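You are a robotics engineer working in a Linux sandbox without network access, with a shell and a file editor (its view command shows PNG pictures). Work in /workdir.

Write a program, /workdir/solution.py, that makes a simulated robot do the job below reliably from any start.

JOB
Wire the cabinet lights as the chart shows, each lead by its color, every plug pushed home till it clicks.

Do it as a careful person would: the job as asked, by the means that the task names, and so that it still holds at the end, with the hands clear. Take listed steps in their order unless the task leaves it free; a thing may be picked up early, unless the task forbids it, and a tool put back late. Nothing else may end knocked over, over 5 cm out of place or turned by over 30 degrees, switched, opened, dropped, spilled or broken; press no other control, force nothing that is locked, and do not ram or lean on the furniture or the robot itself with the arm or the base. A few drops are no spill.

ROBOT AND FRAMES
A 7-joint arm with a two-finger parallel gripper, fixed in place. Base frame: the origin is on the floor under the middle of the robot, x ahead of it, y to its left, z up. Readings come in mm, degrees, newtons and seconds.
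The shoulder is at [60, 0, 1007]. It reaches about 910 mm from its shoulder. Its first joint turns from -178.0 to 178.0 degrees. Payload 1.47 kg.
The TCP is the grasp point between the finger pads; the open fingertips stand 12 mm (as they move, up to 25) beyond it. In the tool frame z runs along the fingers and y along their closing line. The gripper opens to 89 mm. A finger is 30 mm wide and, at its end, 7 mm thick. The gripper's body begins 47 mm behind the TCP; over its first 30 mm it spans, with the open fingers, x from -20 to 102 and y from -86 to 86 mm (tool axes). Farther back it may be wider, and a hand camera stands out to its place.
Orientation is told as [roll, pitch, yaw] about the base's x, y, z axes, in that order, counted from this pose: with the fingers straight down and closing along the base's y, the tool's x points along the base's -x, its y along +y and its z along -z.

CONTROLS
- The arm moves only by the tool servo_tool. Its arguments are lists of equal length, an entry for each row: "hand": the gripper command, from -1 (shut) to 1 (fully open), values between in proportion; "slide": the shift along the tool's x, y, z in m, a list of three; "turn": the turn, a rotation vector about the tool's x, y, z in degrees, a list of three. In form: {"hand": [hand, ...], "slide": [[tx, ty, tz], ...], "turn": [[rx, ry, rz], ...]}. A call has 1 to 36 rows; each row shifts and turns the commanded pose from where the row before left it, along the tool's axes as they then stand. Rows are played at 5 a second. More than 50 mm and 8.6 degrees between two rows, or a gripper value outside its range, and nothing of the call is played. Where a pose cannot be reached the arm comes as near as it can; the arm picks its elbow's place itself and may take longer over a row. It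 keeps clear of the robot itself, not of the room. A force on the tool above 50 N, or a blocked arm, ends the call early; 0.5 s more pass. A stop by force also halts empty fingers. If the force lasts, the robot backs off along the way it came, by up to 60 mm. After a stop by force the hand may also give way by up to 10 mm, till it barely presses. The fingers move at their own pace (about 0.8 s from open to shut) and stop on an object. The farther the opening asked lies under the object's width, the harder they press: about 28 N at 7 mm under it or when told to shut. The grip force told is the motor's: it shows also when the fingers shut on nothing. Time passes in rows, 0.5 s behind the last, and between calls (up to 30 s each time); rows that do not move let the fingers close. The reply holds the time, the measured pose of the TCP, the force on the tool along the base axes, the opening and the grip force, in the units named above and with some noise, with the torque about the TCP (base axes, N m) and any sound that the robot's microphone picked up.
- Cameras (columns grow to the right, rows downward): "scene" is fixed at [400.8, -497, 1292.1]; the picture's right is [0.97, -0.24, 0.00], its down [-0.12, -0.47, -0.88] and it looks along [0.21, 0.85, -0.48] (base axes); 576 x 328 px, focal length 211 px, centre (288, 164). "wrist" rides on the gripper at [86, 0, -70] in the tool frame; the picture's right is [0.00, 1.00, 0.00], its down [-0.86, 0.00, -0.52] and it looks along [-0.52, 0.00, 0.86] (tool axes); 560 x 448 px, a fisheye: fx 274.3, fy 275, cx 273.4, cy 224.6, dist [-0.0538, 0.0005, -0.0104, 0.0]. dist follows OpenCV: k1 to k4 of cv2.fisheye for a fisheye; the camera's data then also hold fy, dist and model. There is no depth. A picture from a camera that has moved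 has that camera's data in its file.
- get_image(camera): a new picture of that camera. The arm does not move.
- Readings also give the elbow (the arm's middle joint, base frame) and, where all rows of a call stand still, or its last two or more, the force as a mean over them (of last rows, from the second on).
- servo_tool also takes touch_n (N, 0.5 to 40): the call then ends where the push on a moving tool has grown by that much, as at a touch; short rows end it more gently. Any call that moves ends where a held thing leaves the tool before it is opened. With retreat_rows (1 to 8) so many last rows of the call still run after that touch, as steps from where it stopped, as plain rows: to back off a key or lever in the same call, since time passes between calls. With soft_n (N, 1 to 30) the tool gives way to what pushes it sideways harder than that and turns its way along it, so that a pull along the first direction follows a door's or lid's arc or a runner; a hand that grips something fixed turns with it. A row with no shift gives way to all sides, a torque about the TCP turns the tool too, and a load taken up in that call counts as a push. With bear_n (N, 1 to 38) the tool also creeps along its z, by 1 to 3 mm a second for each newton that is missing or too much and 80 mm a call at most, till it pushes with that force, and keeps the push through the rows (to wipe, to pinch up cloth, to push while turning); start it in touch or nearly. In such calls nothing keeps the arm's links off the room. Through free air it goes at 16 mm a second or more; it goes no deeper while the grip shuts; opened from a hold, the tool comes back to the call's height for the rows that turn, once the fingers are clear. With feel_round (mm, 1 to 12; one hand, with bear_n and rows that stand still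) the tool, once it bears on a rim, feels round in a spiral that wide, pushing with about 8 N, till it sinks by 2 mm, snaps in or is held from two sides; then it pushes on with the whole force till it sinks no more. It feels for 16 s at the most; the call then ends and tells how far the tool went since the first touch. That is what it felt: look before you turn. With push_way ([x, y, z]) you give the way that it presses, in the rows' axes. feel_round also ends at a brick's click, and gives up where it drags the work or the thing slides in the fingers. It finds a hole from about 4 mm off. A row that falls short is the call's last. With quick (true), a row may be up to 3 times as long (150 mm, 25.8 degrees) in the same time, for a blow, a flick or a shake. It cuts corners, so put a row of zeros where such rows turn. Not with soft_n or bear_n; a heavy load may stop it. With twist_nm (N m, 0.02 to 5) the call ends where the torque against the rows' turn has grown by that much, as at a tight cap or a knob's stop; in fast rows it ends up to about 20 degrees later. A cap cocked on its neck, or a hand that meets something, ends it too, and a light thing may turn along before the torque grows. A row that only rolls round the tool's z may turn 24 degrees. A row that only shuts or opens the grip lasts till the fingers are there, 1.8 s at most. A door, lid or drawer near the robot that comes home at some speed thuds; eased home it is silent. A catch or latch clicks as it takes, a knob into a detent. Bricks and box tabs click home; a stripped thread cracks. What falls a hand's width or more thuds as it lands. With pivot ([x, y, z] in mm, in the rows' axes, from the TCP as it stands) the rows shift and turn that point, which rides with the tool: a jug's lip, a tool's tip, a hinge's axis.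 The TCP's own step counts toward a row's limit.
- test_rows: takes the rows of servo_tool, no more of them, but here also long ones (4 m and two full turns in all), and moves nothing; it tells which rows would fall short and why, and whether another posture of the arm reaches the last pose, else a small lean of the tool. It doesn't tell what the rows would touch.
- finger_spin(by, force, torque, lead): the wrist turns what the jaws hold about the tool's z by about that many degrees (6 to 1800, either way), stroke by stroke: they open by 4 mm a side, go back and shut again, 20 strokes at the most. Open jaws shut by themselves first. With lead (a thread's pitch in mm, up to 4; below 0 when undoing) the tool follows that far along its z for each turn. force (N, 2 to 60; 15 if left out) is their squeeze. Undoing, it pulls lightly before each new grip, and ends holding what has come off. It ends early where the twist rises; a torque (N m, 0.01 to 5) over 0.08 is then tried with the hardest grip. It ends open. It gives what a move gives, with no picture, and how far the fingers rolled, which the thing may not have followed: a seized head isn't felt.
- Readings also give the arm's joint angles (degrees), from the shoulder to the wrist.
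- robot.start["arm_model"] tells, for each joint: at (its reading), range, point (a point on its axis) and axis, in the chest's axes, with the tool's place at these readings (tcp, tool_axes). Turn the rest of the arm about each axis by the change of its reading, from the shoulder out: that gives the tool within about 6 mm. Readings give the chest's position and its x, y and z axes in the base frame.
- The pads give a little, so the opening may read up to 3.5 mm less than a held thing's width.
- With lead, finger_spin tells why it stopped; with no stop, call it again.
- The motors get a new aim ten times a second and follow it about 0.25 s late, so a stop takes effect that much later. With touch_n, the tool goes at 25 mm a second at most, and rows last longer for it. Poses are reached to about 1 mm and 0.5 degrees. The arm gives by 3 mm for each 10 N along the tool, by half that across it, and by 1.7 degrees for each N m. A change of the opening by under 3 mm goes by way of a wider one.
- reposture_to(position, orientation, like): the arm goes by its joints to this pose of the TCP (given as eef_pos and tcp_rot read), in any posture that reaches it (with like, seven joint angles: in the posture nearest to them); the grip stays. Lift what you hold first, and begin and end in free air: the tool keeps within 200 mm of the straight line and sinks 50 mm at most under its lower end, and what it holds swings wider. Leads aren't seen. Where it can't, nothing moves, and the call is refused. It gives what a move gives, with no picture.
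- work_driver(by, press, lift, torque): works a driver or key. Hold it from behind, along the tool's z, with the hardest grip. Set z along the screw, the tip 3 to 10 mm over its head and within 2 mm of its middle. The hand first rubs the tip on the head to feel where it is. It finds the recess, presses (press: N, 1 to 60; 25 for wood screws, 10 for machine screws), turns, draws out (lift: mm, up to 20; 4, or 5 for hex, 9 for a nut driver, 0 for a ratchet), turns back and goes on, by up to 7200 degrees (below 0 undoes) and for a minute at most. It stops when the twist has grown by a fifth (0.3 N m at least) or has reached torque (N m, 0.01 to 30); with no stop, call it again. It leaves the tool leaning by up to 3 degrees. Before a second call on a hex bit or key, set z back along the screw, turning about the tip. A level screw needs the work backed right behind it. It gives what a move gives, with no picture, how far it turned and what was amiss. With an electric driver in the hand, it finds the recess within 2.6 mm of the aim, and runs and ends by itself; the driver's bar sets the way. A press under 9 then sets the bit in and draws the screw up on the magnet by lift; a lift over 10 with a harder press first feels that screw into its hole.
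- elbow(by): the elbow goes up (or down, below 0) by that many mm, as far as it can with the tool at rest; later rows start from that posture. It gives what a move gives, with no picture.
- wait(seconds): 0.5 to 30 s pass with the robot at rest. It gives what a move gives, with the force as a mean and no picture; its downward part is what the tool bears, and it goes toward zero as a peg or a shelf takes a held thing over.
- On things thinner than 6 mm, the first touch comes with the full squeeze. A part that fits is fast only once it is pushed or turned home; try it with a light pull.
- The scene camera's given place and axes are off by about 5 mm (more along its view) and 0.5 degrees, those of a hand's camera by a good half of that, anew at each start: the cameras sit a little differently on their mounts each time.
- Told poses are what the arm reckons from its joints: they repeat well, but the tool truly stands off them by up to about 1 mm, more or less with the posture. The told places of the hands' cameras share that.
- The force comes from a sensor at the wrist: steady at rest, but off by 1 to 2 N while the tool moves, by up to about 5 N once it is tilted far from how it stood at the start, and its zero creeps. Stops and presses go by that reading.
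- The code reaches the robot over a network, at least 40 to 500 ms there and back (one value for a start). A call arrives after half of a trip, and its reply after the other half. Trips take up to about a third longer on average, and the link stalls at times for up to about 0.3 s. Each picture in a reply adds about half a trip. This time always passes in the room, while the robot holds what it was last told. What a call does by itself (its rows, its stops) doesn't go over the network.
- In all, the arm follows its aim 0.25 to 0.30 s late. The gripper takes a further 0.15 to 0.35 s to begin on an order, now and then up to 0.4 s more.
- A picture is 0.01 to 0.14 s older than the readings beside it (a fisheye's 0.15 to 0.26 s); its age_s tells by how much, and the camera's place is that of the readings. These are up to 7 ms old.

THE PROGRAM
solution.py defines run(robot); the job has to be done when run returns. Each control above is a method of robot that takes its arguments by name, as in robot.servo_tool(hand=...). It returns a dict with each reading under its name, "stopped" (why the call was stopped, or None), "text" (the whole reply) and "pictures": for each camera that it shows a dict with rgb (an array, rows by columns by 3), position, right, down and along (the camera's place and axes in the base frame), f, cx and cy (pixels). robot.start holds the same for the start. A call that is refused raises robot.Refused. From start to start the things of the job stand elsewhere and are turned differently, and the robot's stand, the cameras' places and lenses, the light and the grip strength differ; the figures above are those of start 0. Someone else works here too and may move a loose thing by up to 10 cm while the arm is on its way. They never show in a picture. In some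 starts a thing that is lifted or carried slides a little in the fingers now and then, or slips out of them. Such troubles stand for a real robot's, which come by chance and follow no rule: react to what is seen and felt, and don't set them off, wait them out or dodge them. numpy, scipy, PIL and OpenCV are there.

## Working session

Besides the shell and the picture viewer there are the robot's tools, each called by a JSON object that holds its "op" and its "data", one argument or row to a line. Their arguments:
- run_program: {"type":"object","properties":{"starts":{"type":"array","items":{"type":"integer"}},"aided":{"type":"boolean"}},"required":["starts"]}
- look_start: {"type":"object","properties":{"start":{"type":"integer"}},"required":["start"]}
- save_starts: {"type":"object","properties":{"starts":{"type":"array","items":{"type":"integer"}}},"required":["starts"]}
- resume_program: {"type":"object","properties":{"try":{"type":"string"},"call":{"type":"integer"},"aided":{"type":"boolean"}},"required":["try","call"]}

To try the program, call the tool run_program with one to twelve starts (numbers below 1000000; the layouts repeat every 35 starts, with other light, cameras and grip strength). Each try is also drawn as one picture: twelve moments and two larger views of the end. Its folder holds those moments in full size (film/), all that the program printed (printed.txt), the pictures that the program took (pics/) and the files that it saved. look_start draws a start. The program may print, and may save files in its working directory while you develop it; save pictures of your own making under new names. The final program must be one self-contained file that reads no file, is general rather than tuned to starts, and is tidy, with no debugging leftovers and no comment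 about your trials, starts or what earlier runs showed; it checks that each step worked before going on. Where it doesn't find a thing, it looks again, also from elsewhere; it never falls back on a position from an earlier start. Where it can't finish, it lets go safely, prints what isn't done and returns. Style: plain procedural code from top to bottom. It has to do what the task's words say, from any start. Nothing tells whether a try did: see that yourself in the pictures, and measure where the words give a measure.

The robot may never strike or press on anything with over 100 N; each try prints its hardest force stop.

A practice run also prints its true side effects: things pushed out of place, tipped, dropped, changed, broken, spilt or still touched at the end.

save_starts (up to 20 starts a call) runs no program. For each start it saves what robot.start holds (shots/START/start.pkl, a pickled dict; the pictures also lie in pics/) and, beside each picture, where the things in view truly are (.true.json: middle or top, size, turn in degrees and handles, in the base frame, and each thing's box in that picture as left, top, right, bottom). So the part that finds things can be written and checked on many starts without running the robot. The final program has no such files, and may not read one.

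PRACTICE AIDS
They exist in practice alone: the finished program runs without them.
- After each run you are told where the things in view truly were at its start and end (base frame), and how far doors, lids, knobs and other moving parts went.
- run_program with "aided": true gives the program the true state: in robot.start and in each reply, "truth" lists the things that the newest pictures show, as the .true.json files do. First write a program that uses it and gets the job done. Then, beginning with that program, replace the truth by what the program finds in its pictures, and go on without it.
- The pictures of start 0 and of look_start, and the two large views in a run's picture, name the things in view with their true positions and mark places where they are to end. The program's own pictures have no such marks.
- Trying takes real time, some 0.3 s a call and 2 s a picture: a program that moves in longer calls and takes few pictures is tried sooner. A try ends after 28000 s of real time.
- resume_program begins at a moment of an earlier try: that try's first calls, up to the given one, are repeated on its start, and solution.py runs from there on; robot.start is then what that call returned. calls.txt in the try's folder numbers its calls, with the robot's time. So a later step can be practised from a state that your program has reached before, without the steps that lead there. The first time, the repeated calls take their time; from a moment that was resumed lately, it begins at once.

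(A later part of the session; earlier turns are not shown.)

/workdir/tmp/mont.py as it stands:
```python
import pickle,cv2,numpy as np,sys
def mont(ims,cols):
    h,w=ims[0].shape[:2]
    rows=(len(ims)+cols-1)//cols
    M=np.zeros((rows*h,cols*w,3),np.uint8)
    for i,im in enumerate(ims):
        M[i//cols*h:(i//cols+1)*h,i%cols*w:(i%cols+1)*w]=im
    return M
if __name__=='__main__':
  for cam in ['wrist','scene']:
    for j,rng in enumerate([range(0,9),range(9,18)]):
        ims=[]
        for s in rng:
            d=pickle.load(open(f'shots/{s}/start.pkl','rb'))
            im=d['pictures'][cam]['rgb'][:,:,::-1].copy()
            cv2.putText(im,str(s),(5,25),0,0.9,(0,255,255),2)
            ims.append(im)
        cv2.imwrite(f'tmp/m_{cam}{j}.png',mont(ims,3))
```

View /workdir/tmp/o0.png

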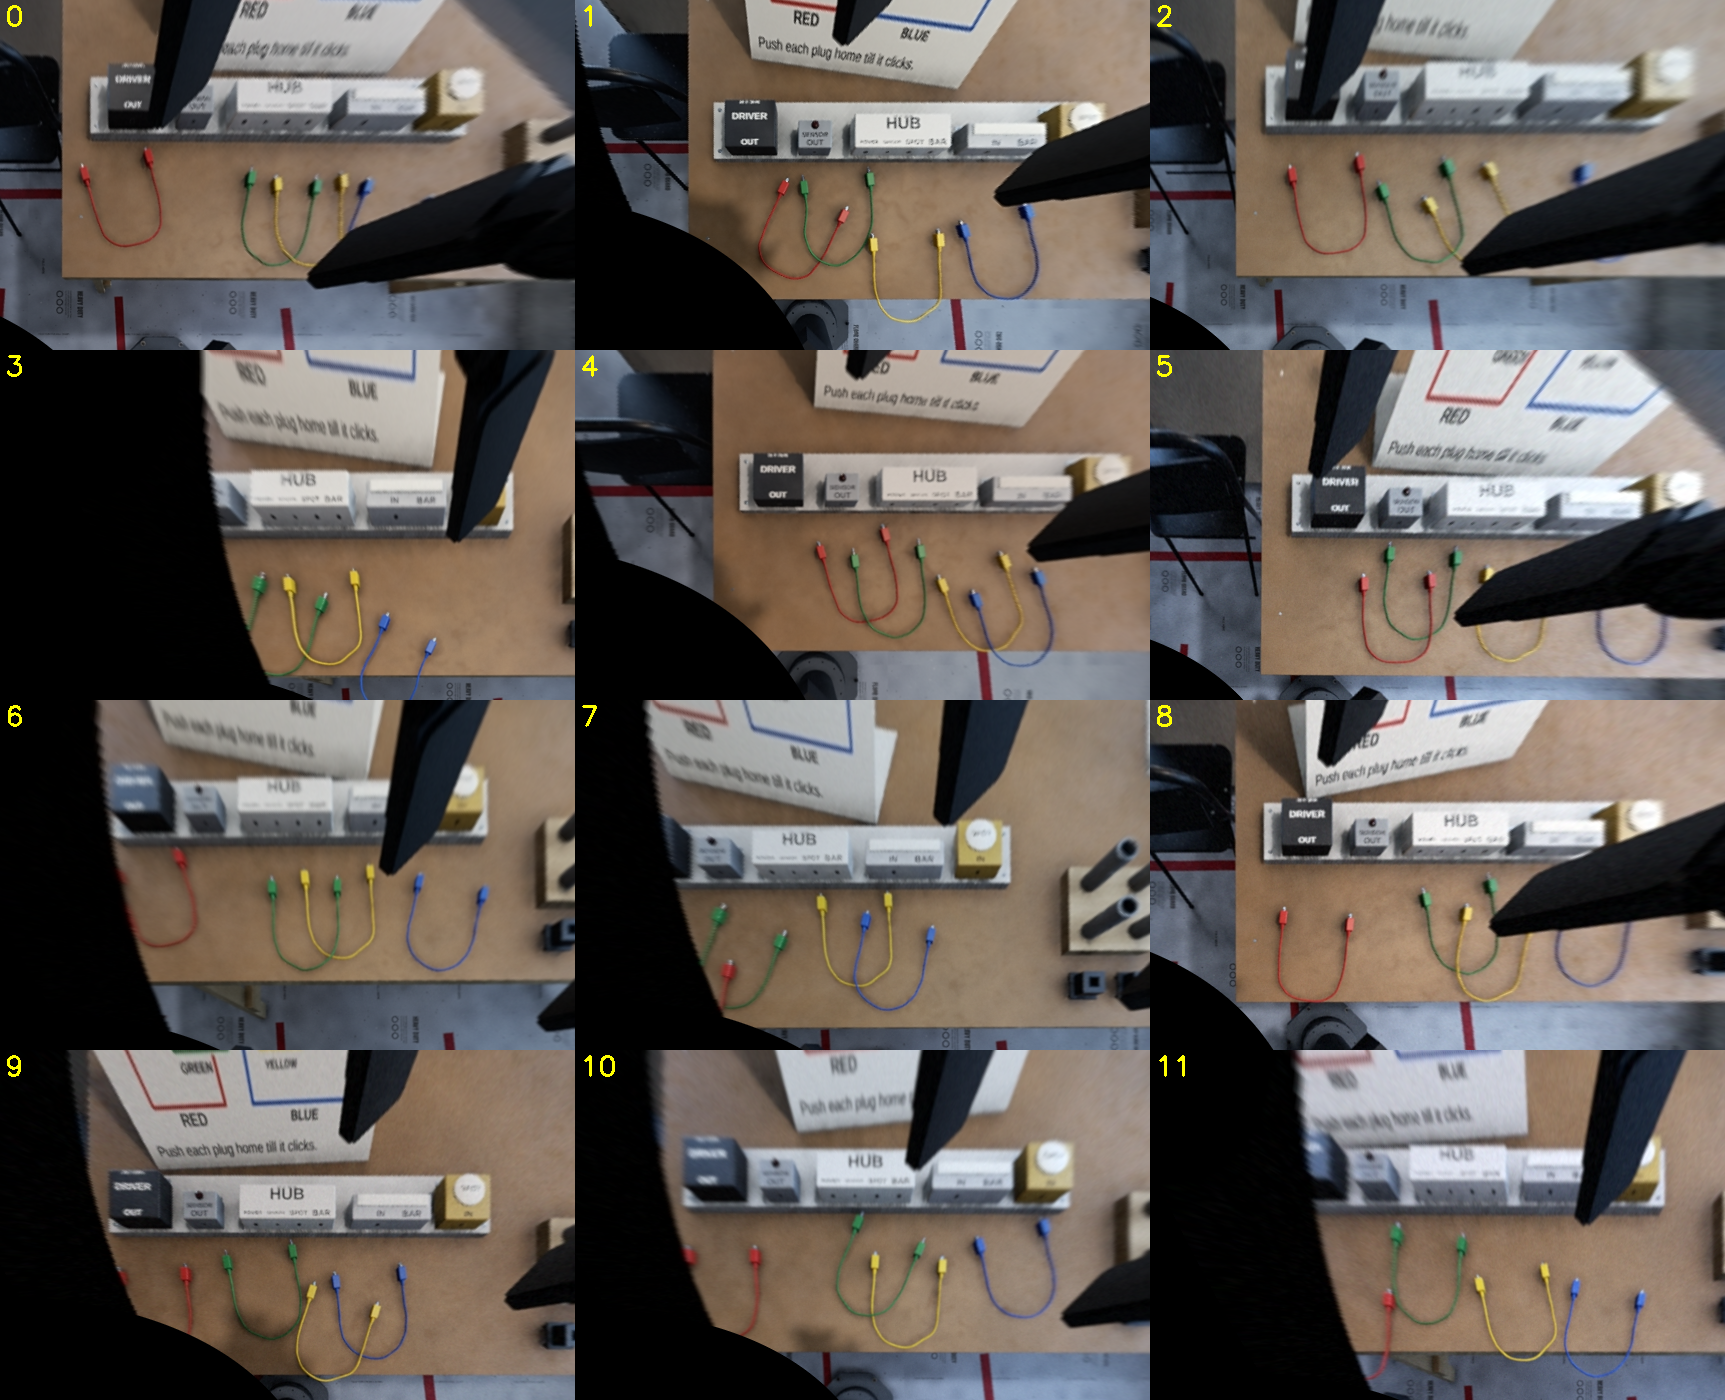

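View /workdir/tmp/o1.png

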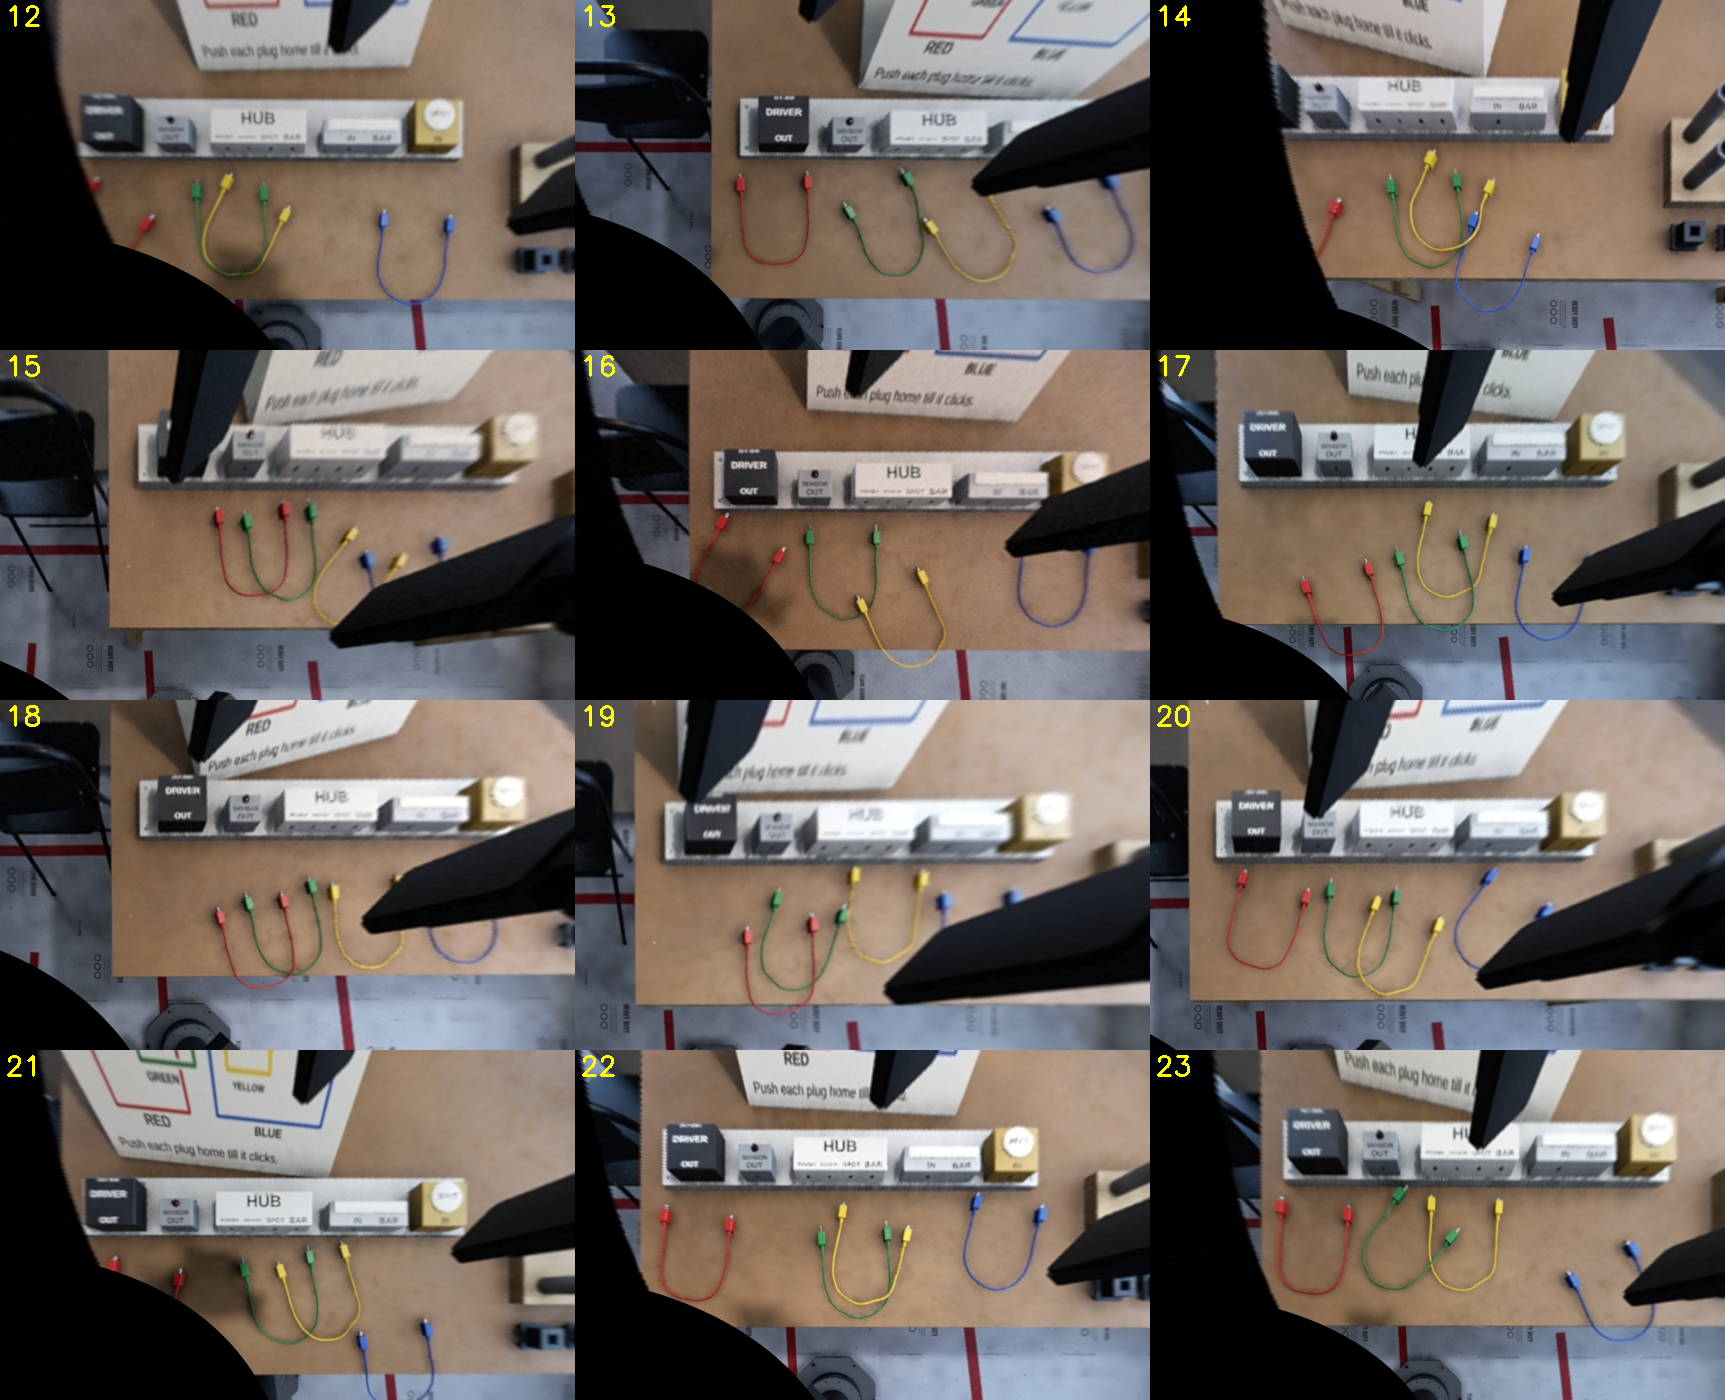

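View /workdir/tmp/o2.png

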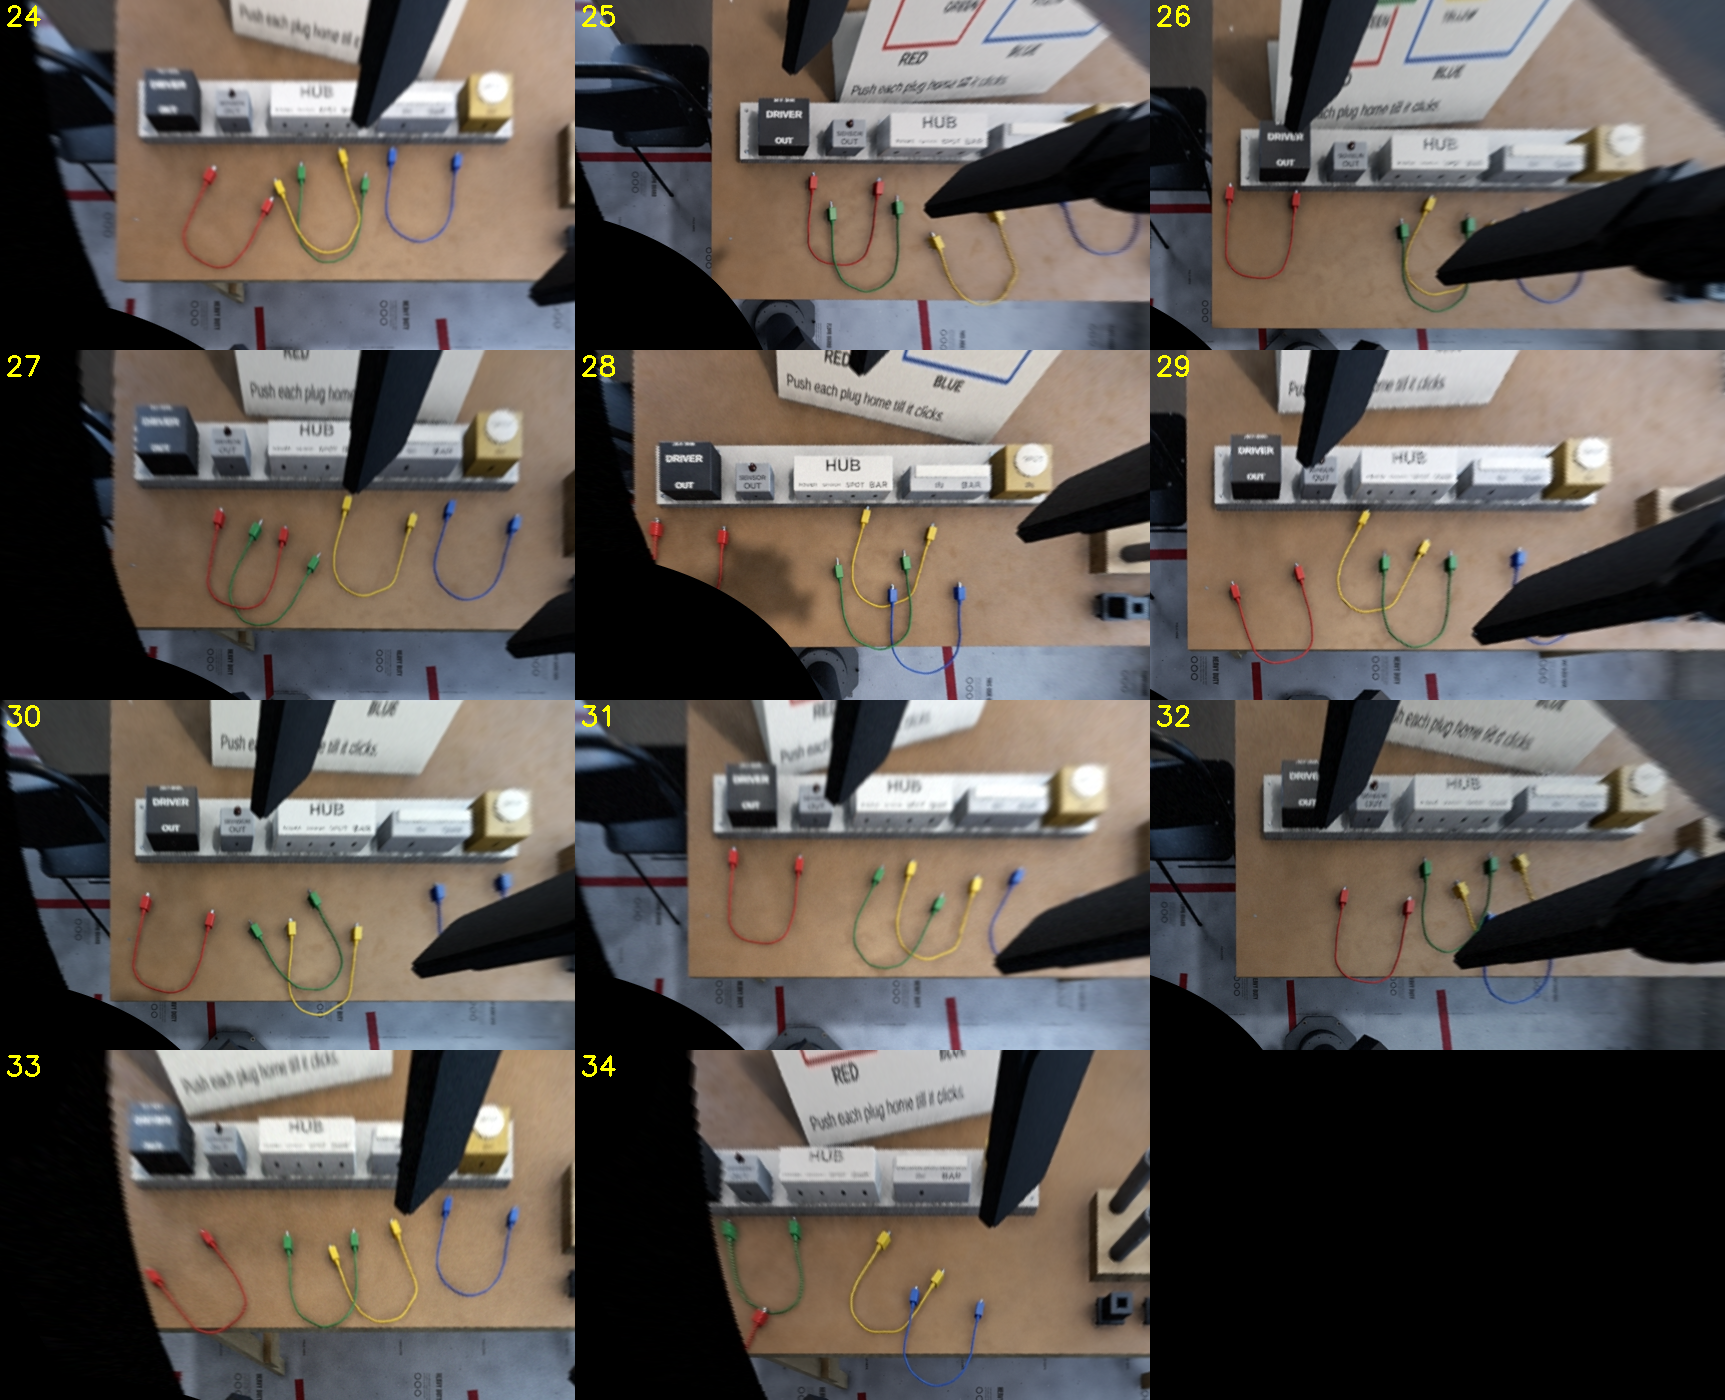

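```bash
cd /workdir && mkdir -p dev && cat > dev/lib0.py <<'E'
import numpy as np, cv2, pickle, json
from scipy.spatial.transform import Rotation as Rot
DOWN = np.diag([-1., 1., -1.])
EU = np.array([1, -1, 0]) / 2 ** .5
EV = np.array([1, 1, 0]) / 2 ** .5
EZ = np.array([0, 0, 1.])
def W(u, v, z): return u * EU + v * EV + z * EZ
def UV(p): return np.array([np.dot(p, EU), np.dot(p, EV), p[2]])
def ori(yaw, pitch=0, roll=0):
    return Rot.from_euler('xyz', [roll, pitch, yaw], degrees=True).as_matrix() @ DOWN
def pose(r):
    return np.array(r['eef_pos'], float), Rot.from_euler('xyz', r['tcp_rot'], degrees=True).as_matrix() @ DOWN
class S: pass
def init(robot):
    S.robot = robot; S.last = robot.start; S.hand = 1.0; S.log = []
def rows_to(p0, R0, p1, R1, step, turn=8.0):
    rv = Rot.from_matrix(R0.T @ R1).as_rotvec()
    n = int(max(1, np.ceil(np.linalg.norm(p1 - p0) / step), np.ceil(np.degrees(np.linalg.norm(rv)) / turn)))
    sl, tu = [], []
    for i in range(n):
        R = R0 @ Rot.from_rotvec(rv * i / n).as_matrix()
        sl.append((R.T @ (p1 - p0) / n / 1000).tolist()); tu.append(np.degrees(rv / n).tolist())
    return sl, tu
def brief(r):
    return f"t={r['time_s']} uvz={np.round(UV(r['eef_pos']),1)} rot={r['tcp_rot']} F={np.round(UV(r['wrist_force']),1)} M={r['moment']} w={r['gripper_width']} gf={r['gripper_force']} stop={r['stopped']} pics={list(r.get('pictures',{}))}"
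def move(p=None, R=None, hand=None, step=40, rest=0, **kw):
    p0, R0 = pose(S.last)
    if p is None: p = p0
    if R is None: R = R0
    if hand is not None: S.hand = hand
    sl, tu = rows_to(p0, R0, p, R, step)
    sl += [[0, 0, 0]] * rest; tu += [[0, 0, 0]] * rest
    for i in range(0, len(sl), 36):
        S.last = S.robot.servo_tool(hand=[S.hand] * len(sl[i:i + 36]), slide=sl[i:i + 36], turn=tu[i:i + 36], **kw)
    print('move', np.round(UV(p), 1), '->', brief(S.last))
    return S.last
def look(name, cam='wrist'):
    r = S.robot.get_image(camera=cam)
    S.log.append((name, r))
    pickle.dump(S.log, open('log.pkl', 'wb'))
    return r['pictures'][cam]
E
cat > dev/e1.py <<'E'
def run(robot):
    init(robot)
    r = move(W(0, 450, 1000), ori(45), rest=1)
    print(r['text']); print(r.keys())
    look('over')
    print(S.log[-1][1]['text'], S.log[-1][1].keys())
    move(W(0, 600, 1050), ori(45,-25), rest=1); look('chart')
    move(W(0, 600, 900), ori(45), rest=1); look('mid')
    for u in [-260, -100, 40, 220, 400]:
        move(W(u, 640, 820), ori(45), rest=1); look('strip')
        move(W(u, 650, 790), ori(45, -15), rest=1); look('strip')
        move(W(u, 640, 820), ori(45), rest=1)
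    t=[x for x in robot.start['truth']] if 'truth' in robot.start else None
    print(t)
    for c,yaw in [((308,597),-29),((425,423),-52),((549,287),-42),((643,131),-60)]:
        move(np.array([c[0],c[1],820.]), ori(yaw+90), rest=1)
        move(np.array([c[0],c[1],785.]), ori(yaw+90), rest=1); look('plug')
        move(np.array([c[0],c[1],820.]), ori(yaw+90), rest=1)
E
cat dev/lib0.py dev/e1.py > solution.py
```

```text
(no output)
```

{"op": "run_program", "data": {
  "starts": [0],
  "aided": true
}}

```text
start 0: the program ran to its end; ended at 49 s after 47 calls; force stops 0; side effects: none; picture: runs/004_start0/film.png
truly, at the start (base frame, mm): red lead middle [200.0, 539.0, 743.0]; red plug middle [193.0, 662.0, 747.0], turned -29.0 degrees; red plug middle [308.0, 597.0, 747.0], turned -29.0 degrees; green lead middle [382.0, 306.0, 743.0]; green plug middle [425.0, 423.0, 747.0], turned -52.0 degrees; green plug middle [506.0, 319.0, 747.0], turned -52.0 degrees; yellow lead middle [432.0, 254.0, 744.0]; yellow plug middle [451.0, 376.0, 747.0], turned -42.0 degrees; yellow plug middle [549.0, 287.0, 747.0], turned -42.0 degrees; blue lead middle [520.0, 137.0, 743.0]; blue plug middle [577.0, 246.0, 747.0], turned -60.0 degrees; blue plug middle [643.0, 131.0, 747.0], turned -60.0 degrees
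truly, at the end (base frame, mm): red lead middle [200.0, 539.0, 743.0]; green lead middle [382.0, 306.0, 743.0]; green plug middle [506.0, 319.0, 747.0], turned -52.0 degrees; yellow lead middle [432.0, 254.0, 744.0]; yellow plug middle [451.0, 376.0, 747.0], turned -42.0 degrees; yellow plug middle [549.0, 287.0, 747.0], turned -42.0 degrees; blue lead middle [520.0, 137.0, 743.0]; blue plug middle [577.0, 246.0, 747.0], turned -60.0 degrees; blue plug middle [643.0, 131.0, 747.0], turned -60.0 degrees; leg tube middle [810.0, 11.0, 791.0], turned -45.0 degrees; leg socket middle [739.0, -60.0, 758.0], turned -45.0 degrees; leg tube middle [873.0, 74.0, 791.0], turned -45.0 degrees; holder block middle [873.0, 11.0, 752.0], turned -45.0 degrees; leg tube middle [873.0, -53.0, 791.0], turned -45.0 degrees; leg socket middle [806.0, -127.0, 758.0], turned -45.0 degrees; leg tube middle [937.0, 11.0, 791.0], turned -45.0 degrees
': 90, 'foot_top_z': [740.0, 754.0]}, {'name': 'yellow plug', 'centre': [549.0, 287.0, 747.0], 'size': [14.0, 14.0, 46.0], 'yaw': -42.0, 'tilt': 90, 'foot_top_z': [740.0, 754.0]}, {'name': 'blue lead', 'centre': [520.0, 137.0, 743.0], 'corners': [[625.0, 121.0, 747.0], [559.0, 235.0, 747.0], [464.0, 160.0, 742.0], [507.0, 78.0, 742.0]], 'top_z': 747.0}, {'name': 'blue plug', 'centre': [577.0, 246.0, 747.0], 'size': [14.0, 14.0, 46.0], 'yaw': -60.0, 'tilt': 90, 'foot_top_z': [740.0, 754.0]}, {'name': 'blue plug', 'centre': [643.0, 131.0, 747.0], 'size': [14.0, 14.0, 46.0], 'yaw': -60.0, 'tilt': 90, 'foot_top_z': [740.0, 754.0]}]
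move [-204.4  639.9  820. ] -> t=34.1 uvz=[-204.4  638.6  821.1] rot=[0.1, -0.1, 61.1] F=[ 0.  -0.7  0.1] M=[0.08, -0.07, -0.01] w=88.9 gf=0.1 stop=None pics=[]
move [-204.4  639.9  785. ] -> t=35.1 uvz=[-204.6  639.6  784.7] rot=[0.1, -0.1, 61.1] F=[-0.2 -0.4  0.3] M=[0.04, -0.07, -0.01] w=88.9 gf=0.1 stop=None pics=[]
move [-204.4  639.9  820. ] -> t=36.4 uvz=[-204.9  639.8  820.3] rot=[0.0, 0.1, 61.1] F=[ 0.1 -0.6  0.2] M=[0.1, -0.07, -0.02] w=88.9 gf=0.0 stop=None pics=[]
move [  1.4 599.6 820. ] -> t=38.5 uvz=[  1.8 599.4 819.7] rot=[0.0, -0.1, 38.0] F=[ 0.6 -0.8  0.3] M=[0.15, -0.03, 0.01] w=88.9 gf=0.0 stop=None pics=[]
move [  1.4 599.6 785. ] -> t=39.6 uvz=[  1.3 599.9 785.5] rot=[-0.1, -0.1, 38.0] F=[ 0.3 -0.1  0. ] M=[0.06, 0.02, 0.0] w=88.9 gf=0.0 stop=None pics=[]
move [  1.4 599.6 820. ] -> t=40.8 uvz=[  1.5 599.  819.6] rot=[0.0, -0.1, 38.0] F=[ 0.2 -0.8 -0.1] M=[0.1, -0.06, -0.01] w=88.9 gf=0.1 stop=None pics=[]
move [185.3 591.1 820. ] -> t=42.8 uvz=[185.8 591.7 820. ] rot=[0.3, 0.1, 47.9] F=[ 0.  -0.4 -0.1] M=[0.06, -0.05, 0.0] w=88.9 gf=0.2 stop=None pics=[]
move [185.3 591.1 785. ] -> t=43.8 uvz=[184.6 590.7 785.2] rot=[0.0, 0.4, 47.9] F=[-0.1 -0.6  0.2] M=[0.06, -0.08, 0.0] w=88.9 gf=0.0 stop=None pics=[]
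move [185.3 591.1 820. ] -> t=45.0 uvz=[185.8 591.1 820. ] rot=[-0.3, -0.3, 47.9] F=[-0.1 -0.6  0.2] M=[0.07, -0.07, -0.01] w=88.9 gf=0.1 stop=None pics=[]
move [362.  547.3 820. ] -> t=47.0 uvz=[362.5 548.3 819.5] rot=[0.1, -0.1, 30.1] F=[-0.1 -0.1  0.1] M=[0.01, -0.03, 0.0] w=88.9 gf=0.1 stop=None pics=[]
move [362.  547.3 785. ] -> t=48.1 uvz=[361.3 547.4 784.8] rot=[0.1, 0.2, 30.1] F=[-0.1 -0.5 -0.2] M=[0.05, -0.07, -0.01] w=88.9 gf=0.3 stop=None pics=[]
move [362.  547.3 820. ] -> t=49.3 uvz=[362.5 546.7 820.5] rot=[-0.3, -0.2, 30.1] F=[ 0.1 -0.6  0.2] M=[0.1, -0.04, -0.01] w=88.9 gf=0.1 stop=None pics=[]
```

```bash
cd /workdir && ls runs/004_start0 runs/004_start0/pics | head -40; head -c 4500 runs/004_start0/printed.txt; cat > tmp/show.py <<'E'
import pickle,cv2,sys,numpy as np
sys.path.insert(0,'/workdir/tmp')
from mont import mont
L=pickle.load(open(sys.argv[1]+'/log.pkl','rb'))
idx=[int(x) for x in sys.argv[2].split(',')]
cols=int(sys.argv[3]); sc=float(sys.argv[4]) if len(sys.argv)>4 else 1
crop=[int(x) for x in sys.argv[5].split(',')] if len(sys.argv)>5 else None
ims=[]
for i in idx:
    im=list(L[i][1]['pictures'].values())[0]['rgb'][:,:,::-1]
    if crop: im=im[crop[1]:crop[3],crop[0]:crop[2]]
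    im=cv2.resize(im,None,fx=sc,fy=sc,interpolation=cv2.INTER_CUBIC)
    cv2.putText(im,f'{i} {L[i][0]}',(5,20),0,0.6,(0,255,255),2)
    ims.append(im)
cv2.imwrite('/workdir/tmp/show.png',mont(ims,cols))
E
python3 tmp/show.py runs/004_start0 0,1,2,3,4,6,8,10,12 3
```

```text
runs/004_start0:
calls.txt
film
film.png
log.pkl
pics
printed.txt
solution.py

runs/004_start0/pics:
000_scene.json
000_scene.png
000_wrist.json
000_wrist.png
002_wrist.json
002_wrist.png
004_wrist.json
004_wrist.png
007_wrist.json
007_wrist.png
009_wrist.json
009_wrist.png
012_wrist.json
012_wrist.png
015_wrist.json
015_wrist.png
017_wrist.json
017_wrist.png
021_wrist.json
021_wrist.png
023_wrist.json
023_wrist.png
027_wrist.json
027_wrist.png
029_wrist.json
029_wrist.png
032_wrist.json
032_wrist.png
035_wrist.json
035_wrist.png
move [  -0.  450. 1000.] -> t=2.2 uvz=[3.0000e-01 4.4970e+02 1.0001e+03] rot=[0.1, 0.3, 45.0] F=[-0.1 -0.6  0.2] M=[0.06, -0.08, 0.0] w=88.9 gf=0.0 stop=None pics=[]
time_s: 2.2
eef_pos: [318.2, 317.8, 1000.1]
tcp_rot: [0.1, 0.3, 45.0]
wrist_force: [-0.5, -0.3, 0.2]
moment: [0.06, -0.08, 0.0]
gripper_width: 88.9
gripper_force: 0.0
joint angles: [73.8, -13.4, -21.0, 124.5, -5.0, 68.3, -169.9]
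elbow: [73.0, -25.1, 1302.9]
joints allow a turn about the tool's z of: [350.0, -10.0]
chest position: [-0.1, -0.1, 1007.1]
chest axes: [[1.0, 0.0, 0.0], [0.0, 1.0, 0.0], [0.0, 0.0, 1.0]]
dict_keys(['stopped', 'text', 'time_s', 'eef_pos', 'tcp_rot', 'wrist_force', 'moment', 'gripper_width', 'gripper_force', 'joint angles', 'elbow', "joints allow a turn about the tool's z of", 'chest position', 'chest axes', 'truth', 'pictures'])
taken dict_keys(['stopped', 'text', 'taken', 'truth', 'pictures'])
move [  -0.  600. 1050.] -> t=4.0 uvz=[-4.0000e-01  6.0010e+02  1.0507e+03] rot=[-0.1, -25.3, 45.0] F=[ 0.4 -0.5 -1.1] M=[0.14, -0.06, 0.03] w=88.9 gf=0.0 stop=None pics=[]
move [ -0. 600. 900.] -> t=5.8 uvz=[8.000e-01 5.994e+02 8.996e+02] rot=[0.1, 0.1, 45.0] F=[ 0.1 -0.7 -0.1] M=[0.11, -0.06, 0.01] w=88.9 gf=0.1 stop=None pics=[]
move [-260.  640.  820.] -> t=8.9 uvz=[-259.5  640.6  820.7] rot=[0.1, 0.0, 45.0] F=[ 0.2 -0.6  0.1] M=[0.11, -0.04, -0.01] w=88.9 gf=0.1 stop=None pics=[]
move [-260.  650.  790.] -> t=11.1 uvz=[-260.9  649.5  789.1] rot=[-0.1, -14.8, 45.0] F=[ 0.4 -0.6 -0.1] M=[0.13, -0.03, 0.01] w=88.9 gf=0.1 stop=None pics=[]
move [-260.  640.  820.] -> t=12.5 uvz=[-259.6  639.9  820. ] rot=[-0.1, -0.3, 45.0] F=[ 0.5 -0.4  0.2] M=[0.09, 0.01, -0.01] w=88.9 gf=0.0 stop=None pics=[]
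move [-100.  640.  820.] -> t=14.3 uvz=[-100.6  640.1  820. ] rot=[-0.1, -0.2, 45.0] F=[ 0.1 -1.  -0.1] M=[0.14, -0.09, 0.0] w=88.9 gf=0.1 stop=None pics=[]
move [-100.  650.  790.] -> t=15.7 uvz=[-99.7 649.8 789.6] rot=[0.1, -14.7, 44.9] F=[ 0.6 -0.4 -0.3] M=[0.12, 0.01, 0.03] w=88.9 gf=0.0 stop=None pics=[]
move [-100.  640.  820.] -> t=17.1 uvz=[-99.8 639.6 820.3] rot=[0.0, -0.1, 45.3] F=[-0.3 -0.3 -0.1] M=[0.02, -0.06, 0.0] w=88.9 gf=0.0 stop=None pics=[]
move [ 40. 640. 820.] -> t=18.9 uvz=[ 39.4 640.  820.2] rot=[0.0, 0.0, 44.9] F=[-0.1 -0.6  0.1] M=[0.09, -0.07, -0.01] w=88.9 gf=0.0 stop=None pics=[]
move [ 40. 650. 790.] -> t=20.3 uvz=[ 40.  650.2 790.3] rot=[0.0, -14.9, 44.8] F=[ 0.1 -0.3 -0.5] M=[0.07, -0.02, 0.0] w=88.9 gf=0.0 stop=None pics=[]
move [ 40. 640. 820.] -> t=21.8 uvz=[ 40.3 640.1 820. ] rot=[0.0, -0.3, 45.1] F=[-0.1 -0.4  0.1] M=[0.03, -0.04, 0.0] w=88.9 gf=0.2 stop=None pics=[]
move [220. 640. 820.] -> t=23.7 uvz=[219.6 640.4 820.3] rot=[0.1, 0.2, 45.1] F=[ 0.  -0.8 -0.2] M=[0.09, -0.09, -0.01] w=88.9 gf=0.0 stop=None pics=[]
move [220. 650. 790.] -> t=25.2 uvz=[220.8 649.  789. ] rot=[-0.2, -15.0, 45.1] F=[-0.1 -0.3 -0.3] M=[0.03, -0.06, -0.01] w=88.9 gf=0.1 stop=None pics=[]
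move [220. 640. 820.] -> t=26.6 uvz=[219.2 641.5 820.8] rot=[0.2, 0.0, 45.0] F=[-0.1 -0.6 -0.1] M=[0.07, -0.07, 0.0] w=88.9 gf=0.2 stop=None pics=[]
move [400. 640. 820.] -> t=28.1 uvz=[326.4 639.2 819.3] rot=[-0.2, -0.1, 44.9] F=[ 0.  -0.8 -0.4] M=[0.09, -0.07, 0.0] w=88.9 gf=0.0 stop=None pics=[]
move [400. 650. 790.] -> t=29.1 uvz=[329.4 639.6 819.4] rot=[-0.3, -0.8, 45.0] F=[ 0.4 -0.8  0. ] M=[0.13, -0.04, -0.01] w=88.9 gf=0.1 stop=None pics=[]
move [400. 640. 820.] -> t=30.3 uvz=[331.1 638.9 819.2] rot=[-0.3, -0.8, 44.4] F=[ 0.1 -0.6  0.1] M=[0.08, -0.05, 0.0] w=88.9 gf=0.0 stop=None pics=[]
[{'name': 'red lead', 'centre': [200.0, 539.0, 743.0], 'corners': [[224.0, 481.0, 742.0], [298.0, 579.0, 747.0], [183.0, 644.0, 747.0], [137.0, 530.0, 742.0]], 'top_z': 747.0}, {'name': 'red plug', 'centre': [193.0, 662.0, 747.0], 'size': [14.0, 14.0, 46.0], 'yaw': -29.0, 'tilt': 90, 'foot_top_z': [740.0, 754.0]}, {'name': 'red plug', 'centre': [308.0, 597.0, 747.0], 'size': [14.0, 14.0, 46.0], 'yaw': -29.0, 'tilt': 90, 'foot_top_z': [740.0, 754.0]}, {'name': 'green lead', 'centre': [382.0, 306.0, 743.0], 'corners': [[488.0, 305.0, 747.0], [407.0, 409.0, 747.0], [324.0, 321.0, 742.0], [381.0, 245.0, 742.0]], 'top_z': 747.0}, {'name': 'green plug', 'centre': [425.0, 423.0, 747.0], 'size': [14.0, 14.0, 50.0], 'yaw': -52.0, 'tilt': 90, 'foot_top_z': [740.0, 754.0]}, {'name': 'green plug', 'centre': [506.0, 319.0, 747.0], 'size': [14.0, 14.0, 50.0], 'yaw': -52.0, 'tilt': 90, 'foot_top_z': [740.0, 754.0]}, {'name': 'yellow lead', 'centre': [432.0, 254.0, 744.0], '
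```

View /workdir/tmp/show.png

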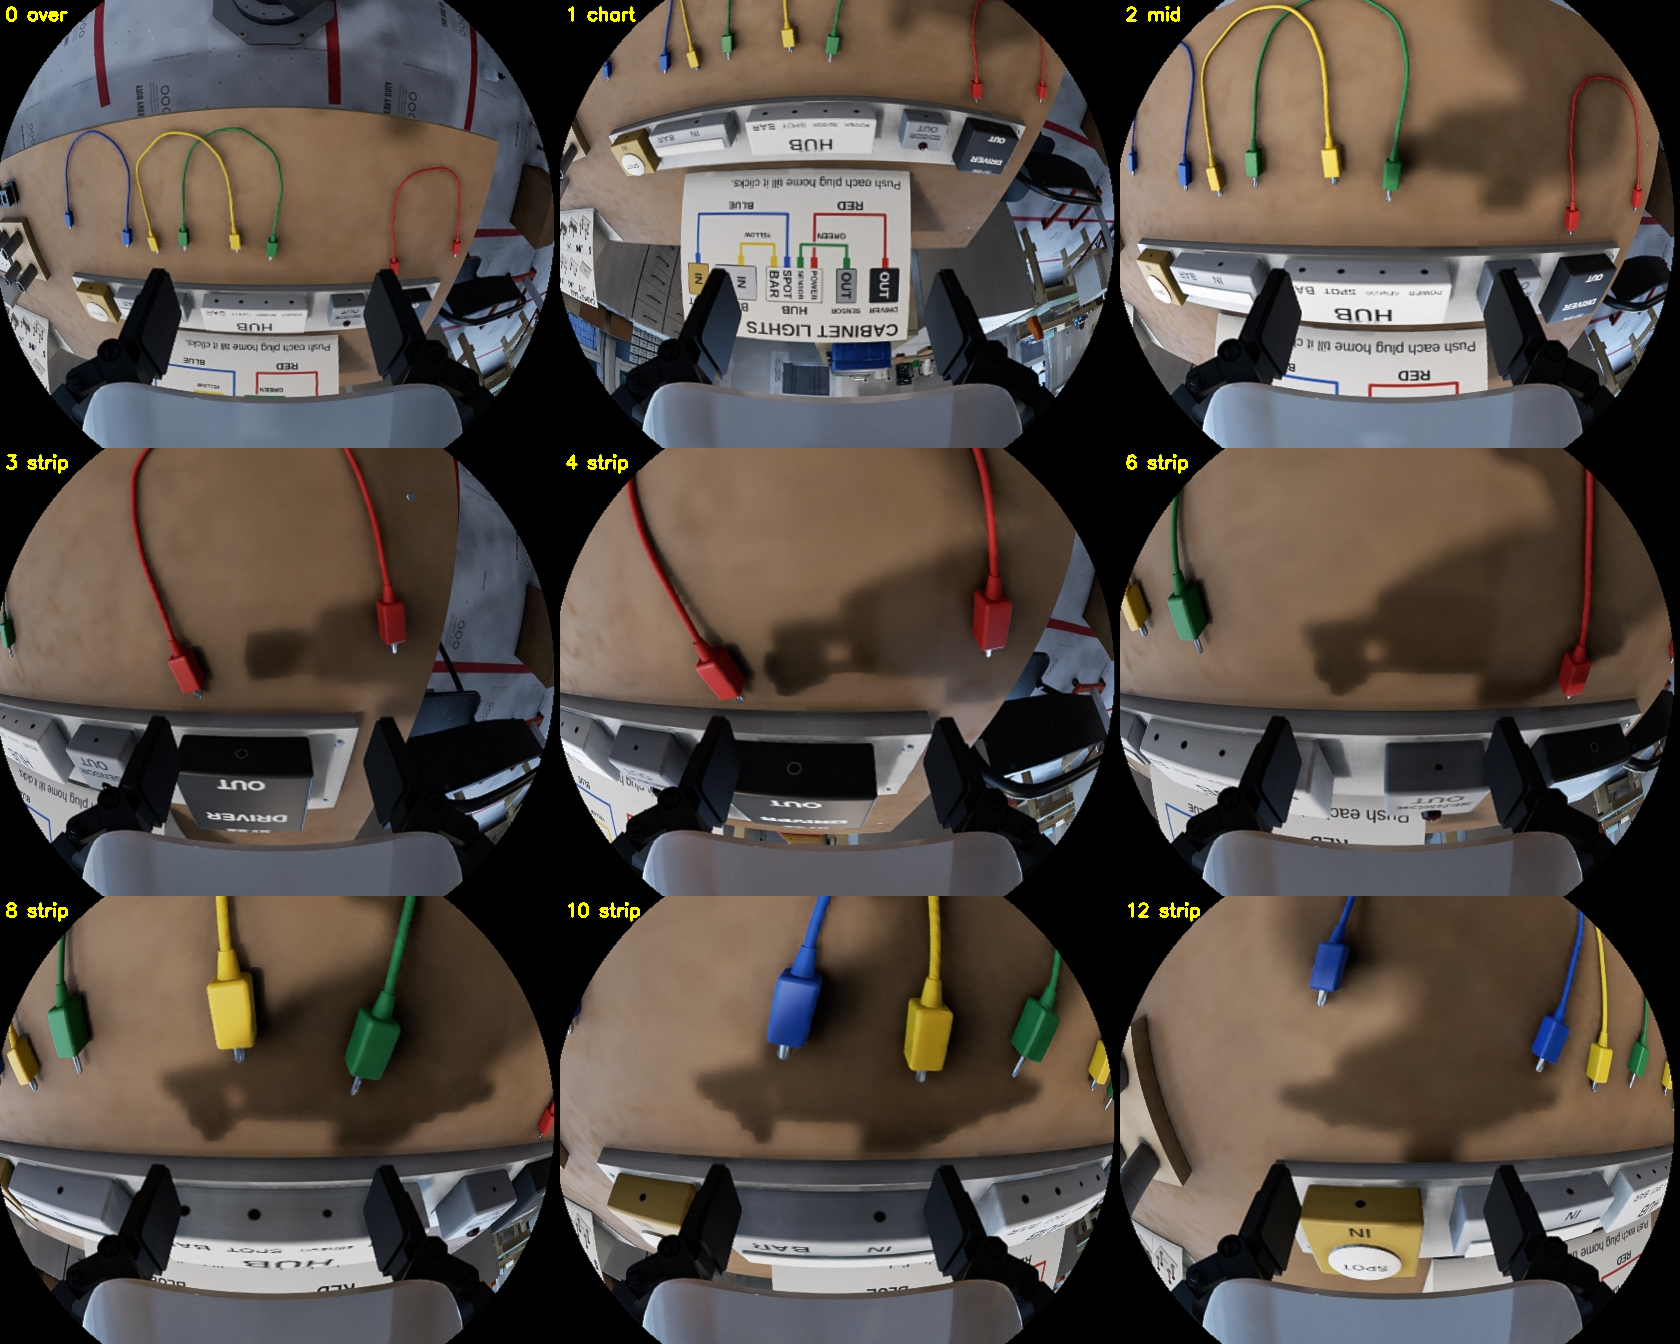

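```bash
cd /workdir && python3 tmp/show.py runs/004_start0 13,14,15,16 2 2 120,120,440,400; cat runs/004_start0/calls.txt | head -8; python3 - <<'E'
import pickle,numpy as np
L=pickle.load(open('/workdir/runs/004_start0/log.pkl','rb'))
for n,r in L[:3]:
    p=r['pictures']['wrist']; print(n,{k:v for k,v in p.items() if k!='rgb'}, r['taken'])
print(set(t['name'] for n,r in L for t in r['truth']))
for n,r in L[1:2]:
    for t in r['truth']: 
        if 'plug' not in t['name'] and 'lead' not in t['name']: print(t)
E
```

```text
1 2.2 s servo_tool
2 2.3 s get_image
3 4.0 s servo_tool
4 4.1 s get_image
5 5.8 s servo_tool
6 5.9 s get_image
7 8.9 s servo_tool
8 9.1 s get_image
over {'position': array([ 256.4,  257.1, 1070.6]), 'right': array([-0.7082,  0.706 ,  0.0012]), 'down': array([0.6064, 0.6074, 0.5131]), 'along': array([ 0.3614,  0.3641, -0.8583]), 'f': 274.3, 'cx': 273.4, 'cy': 224.6, 'fy': 275.0, 'dist': array([-0.0538,  0.0005, -0.0104,  0.    ]), 'model': 'fisheye', 'age_s': 0.179} 
chart {'position': array([ 346.9,  348.3, 1077.6]), 'right': array([-0.7078,  0.7064, -0.001 ]), 'down': array([0.3904, 0.3923, 0.8329]), 'along': array([ 0.5888,  0.5891, -0.5535]), 'f': 274.3, 'cx': 273.4, 'cy': 224.6, 'fy': 275.0, 'dist': array([-0.0538,  0.0005, -0.0104,  0.    ]), 'model': 'fisheye', 'age_s': 0.189} 
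mid {'position': array([362.9, 362. , 970.1]), 'right': array([-0.7087,  0.7055,  0.0022]), 'down': array([0.605 , 0.6061, 0.5164]), 'along': array([ 0.363 ,  0.3672, -0.8564]), 'f': 274.3, 'cx': 273.4, 'cy': 224.6, 'fy': 275.0, 'dist': array([-0.0538,  0.0005, -0.0104,  0.    ]), 'model': 'fisheye', 'age_s': 0.189} 
{'wiring chart', 'green lead', 'leg socket', 'yellow plug', 'red plug', 'red lead', 'green plug', 'blue plug', 'yellow lead', 'leg tube', 'blue lead', 'holder block'}
{'name': 'wiring chart', 'centre': [704.0, 596.0, 873.0], 'size': [420.0, 193.0, 265.0], 'yaw': -46.0, 'tilt': 0, 'foot_top_z': [740.0, 1005.0]}
```

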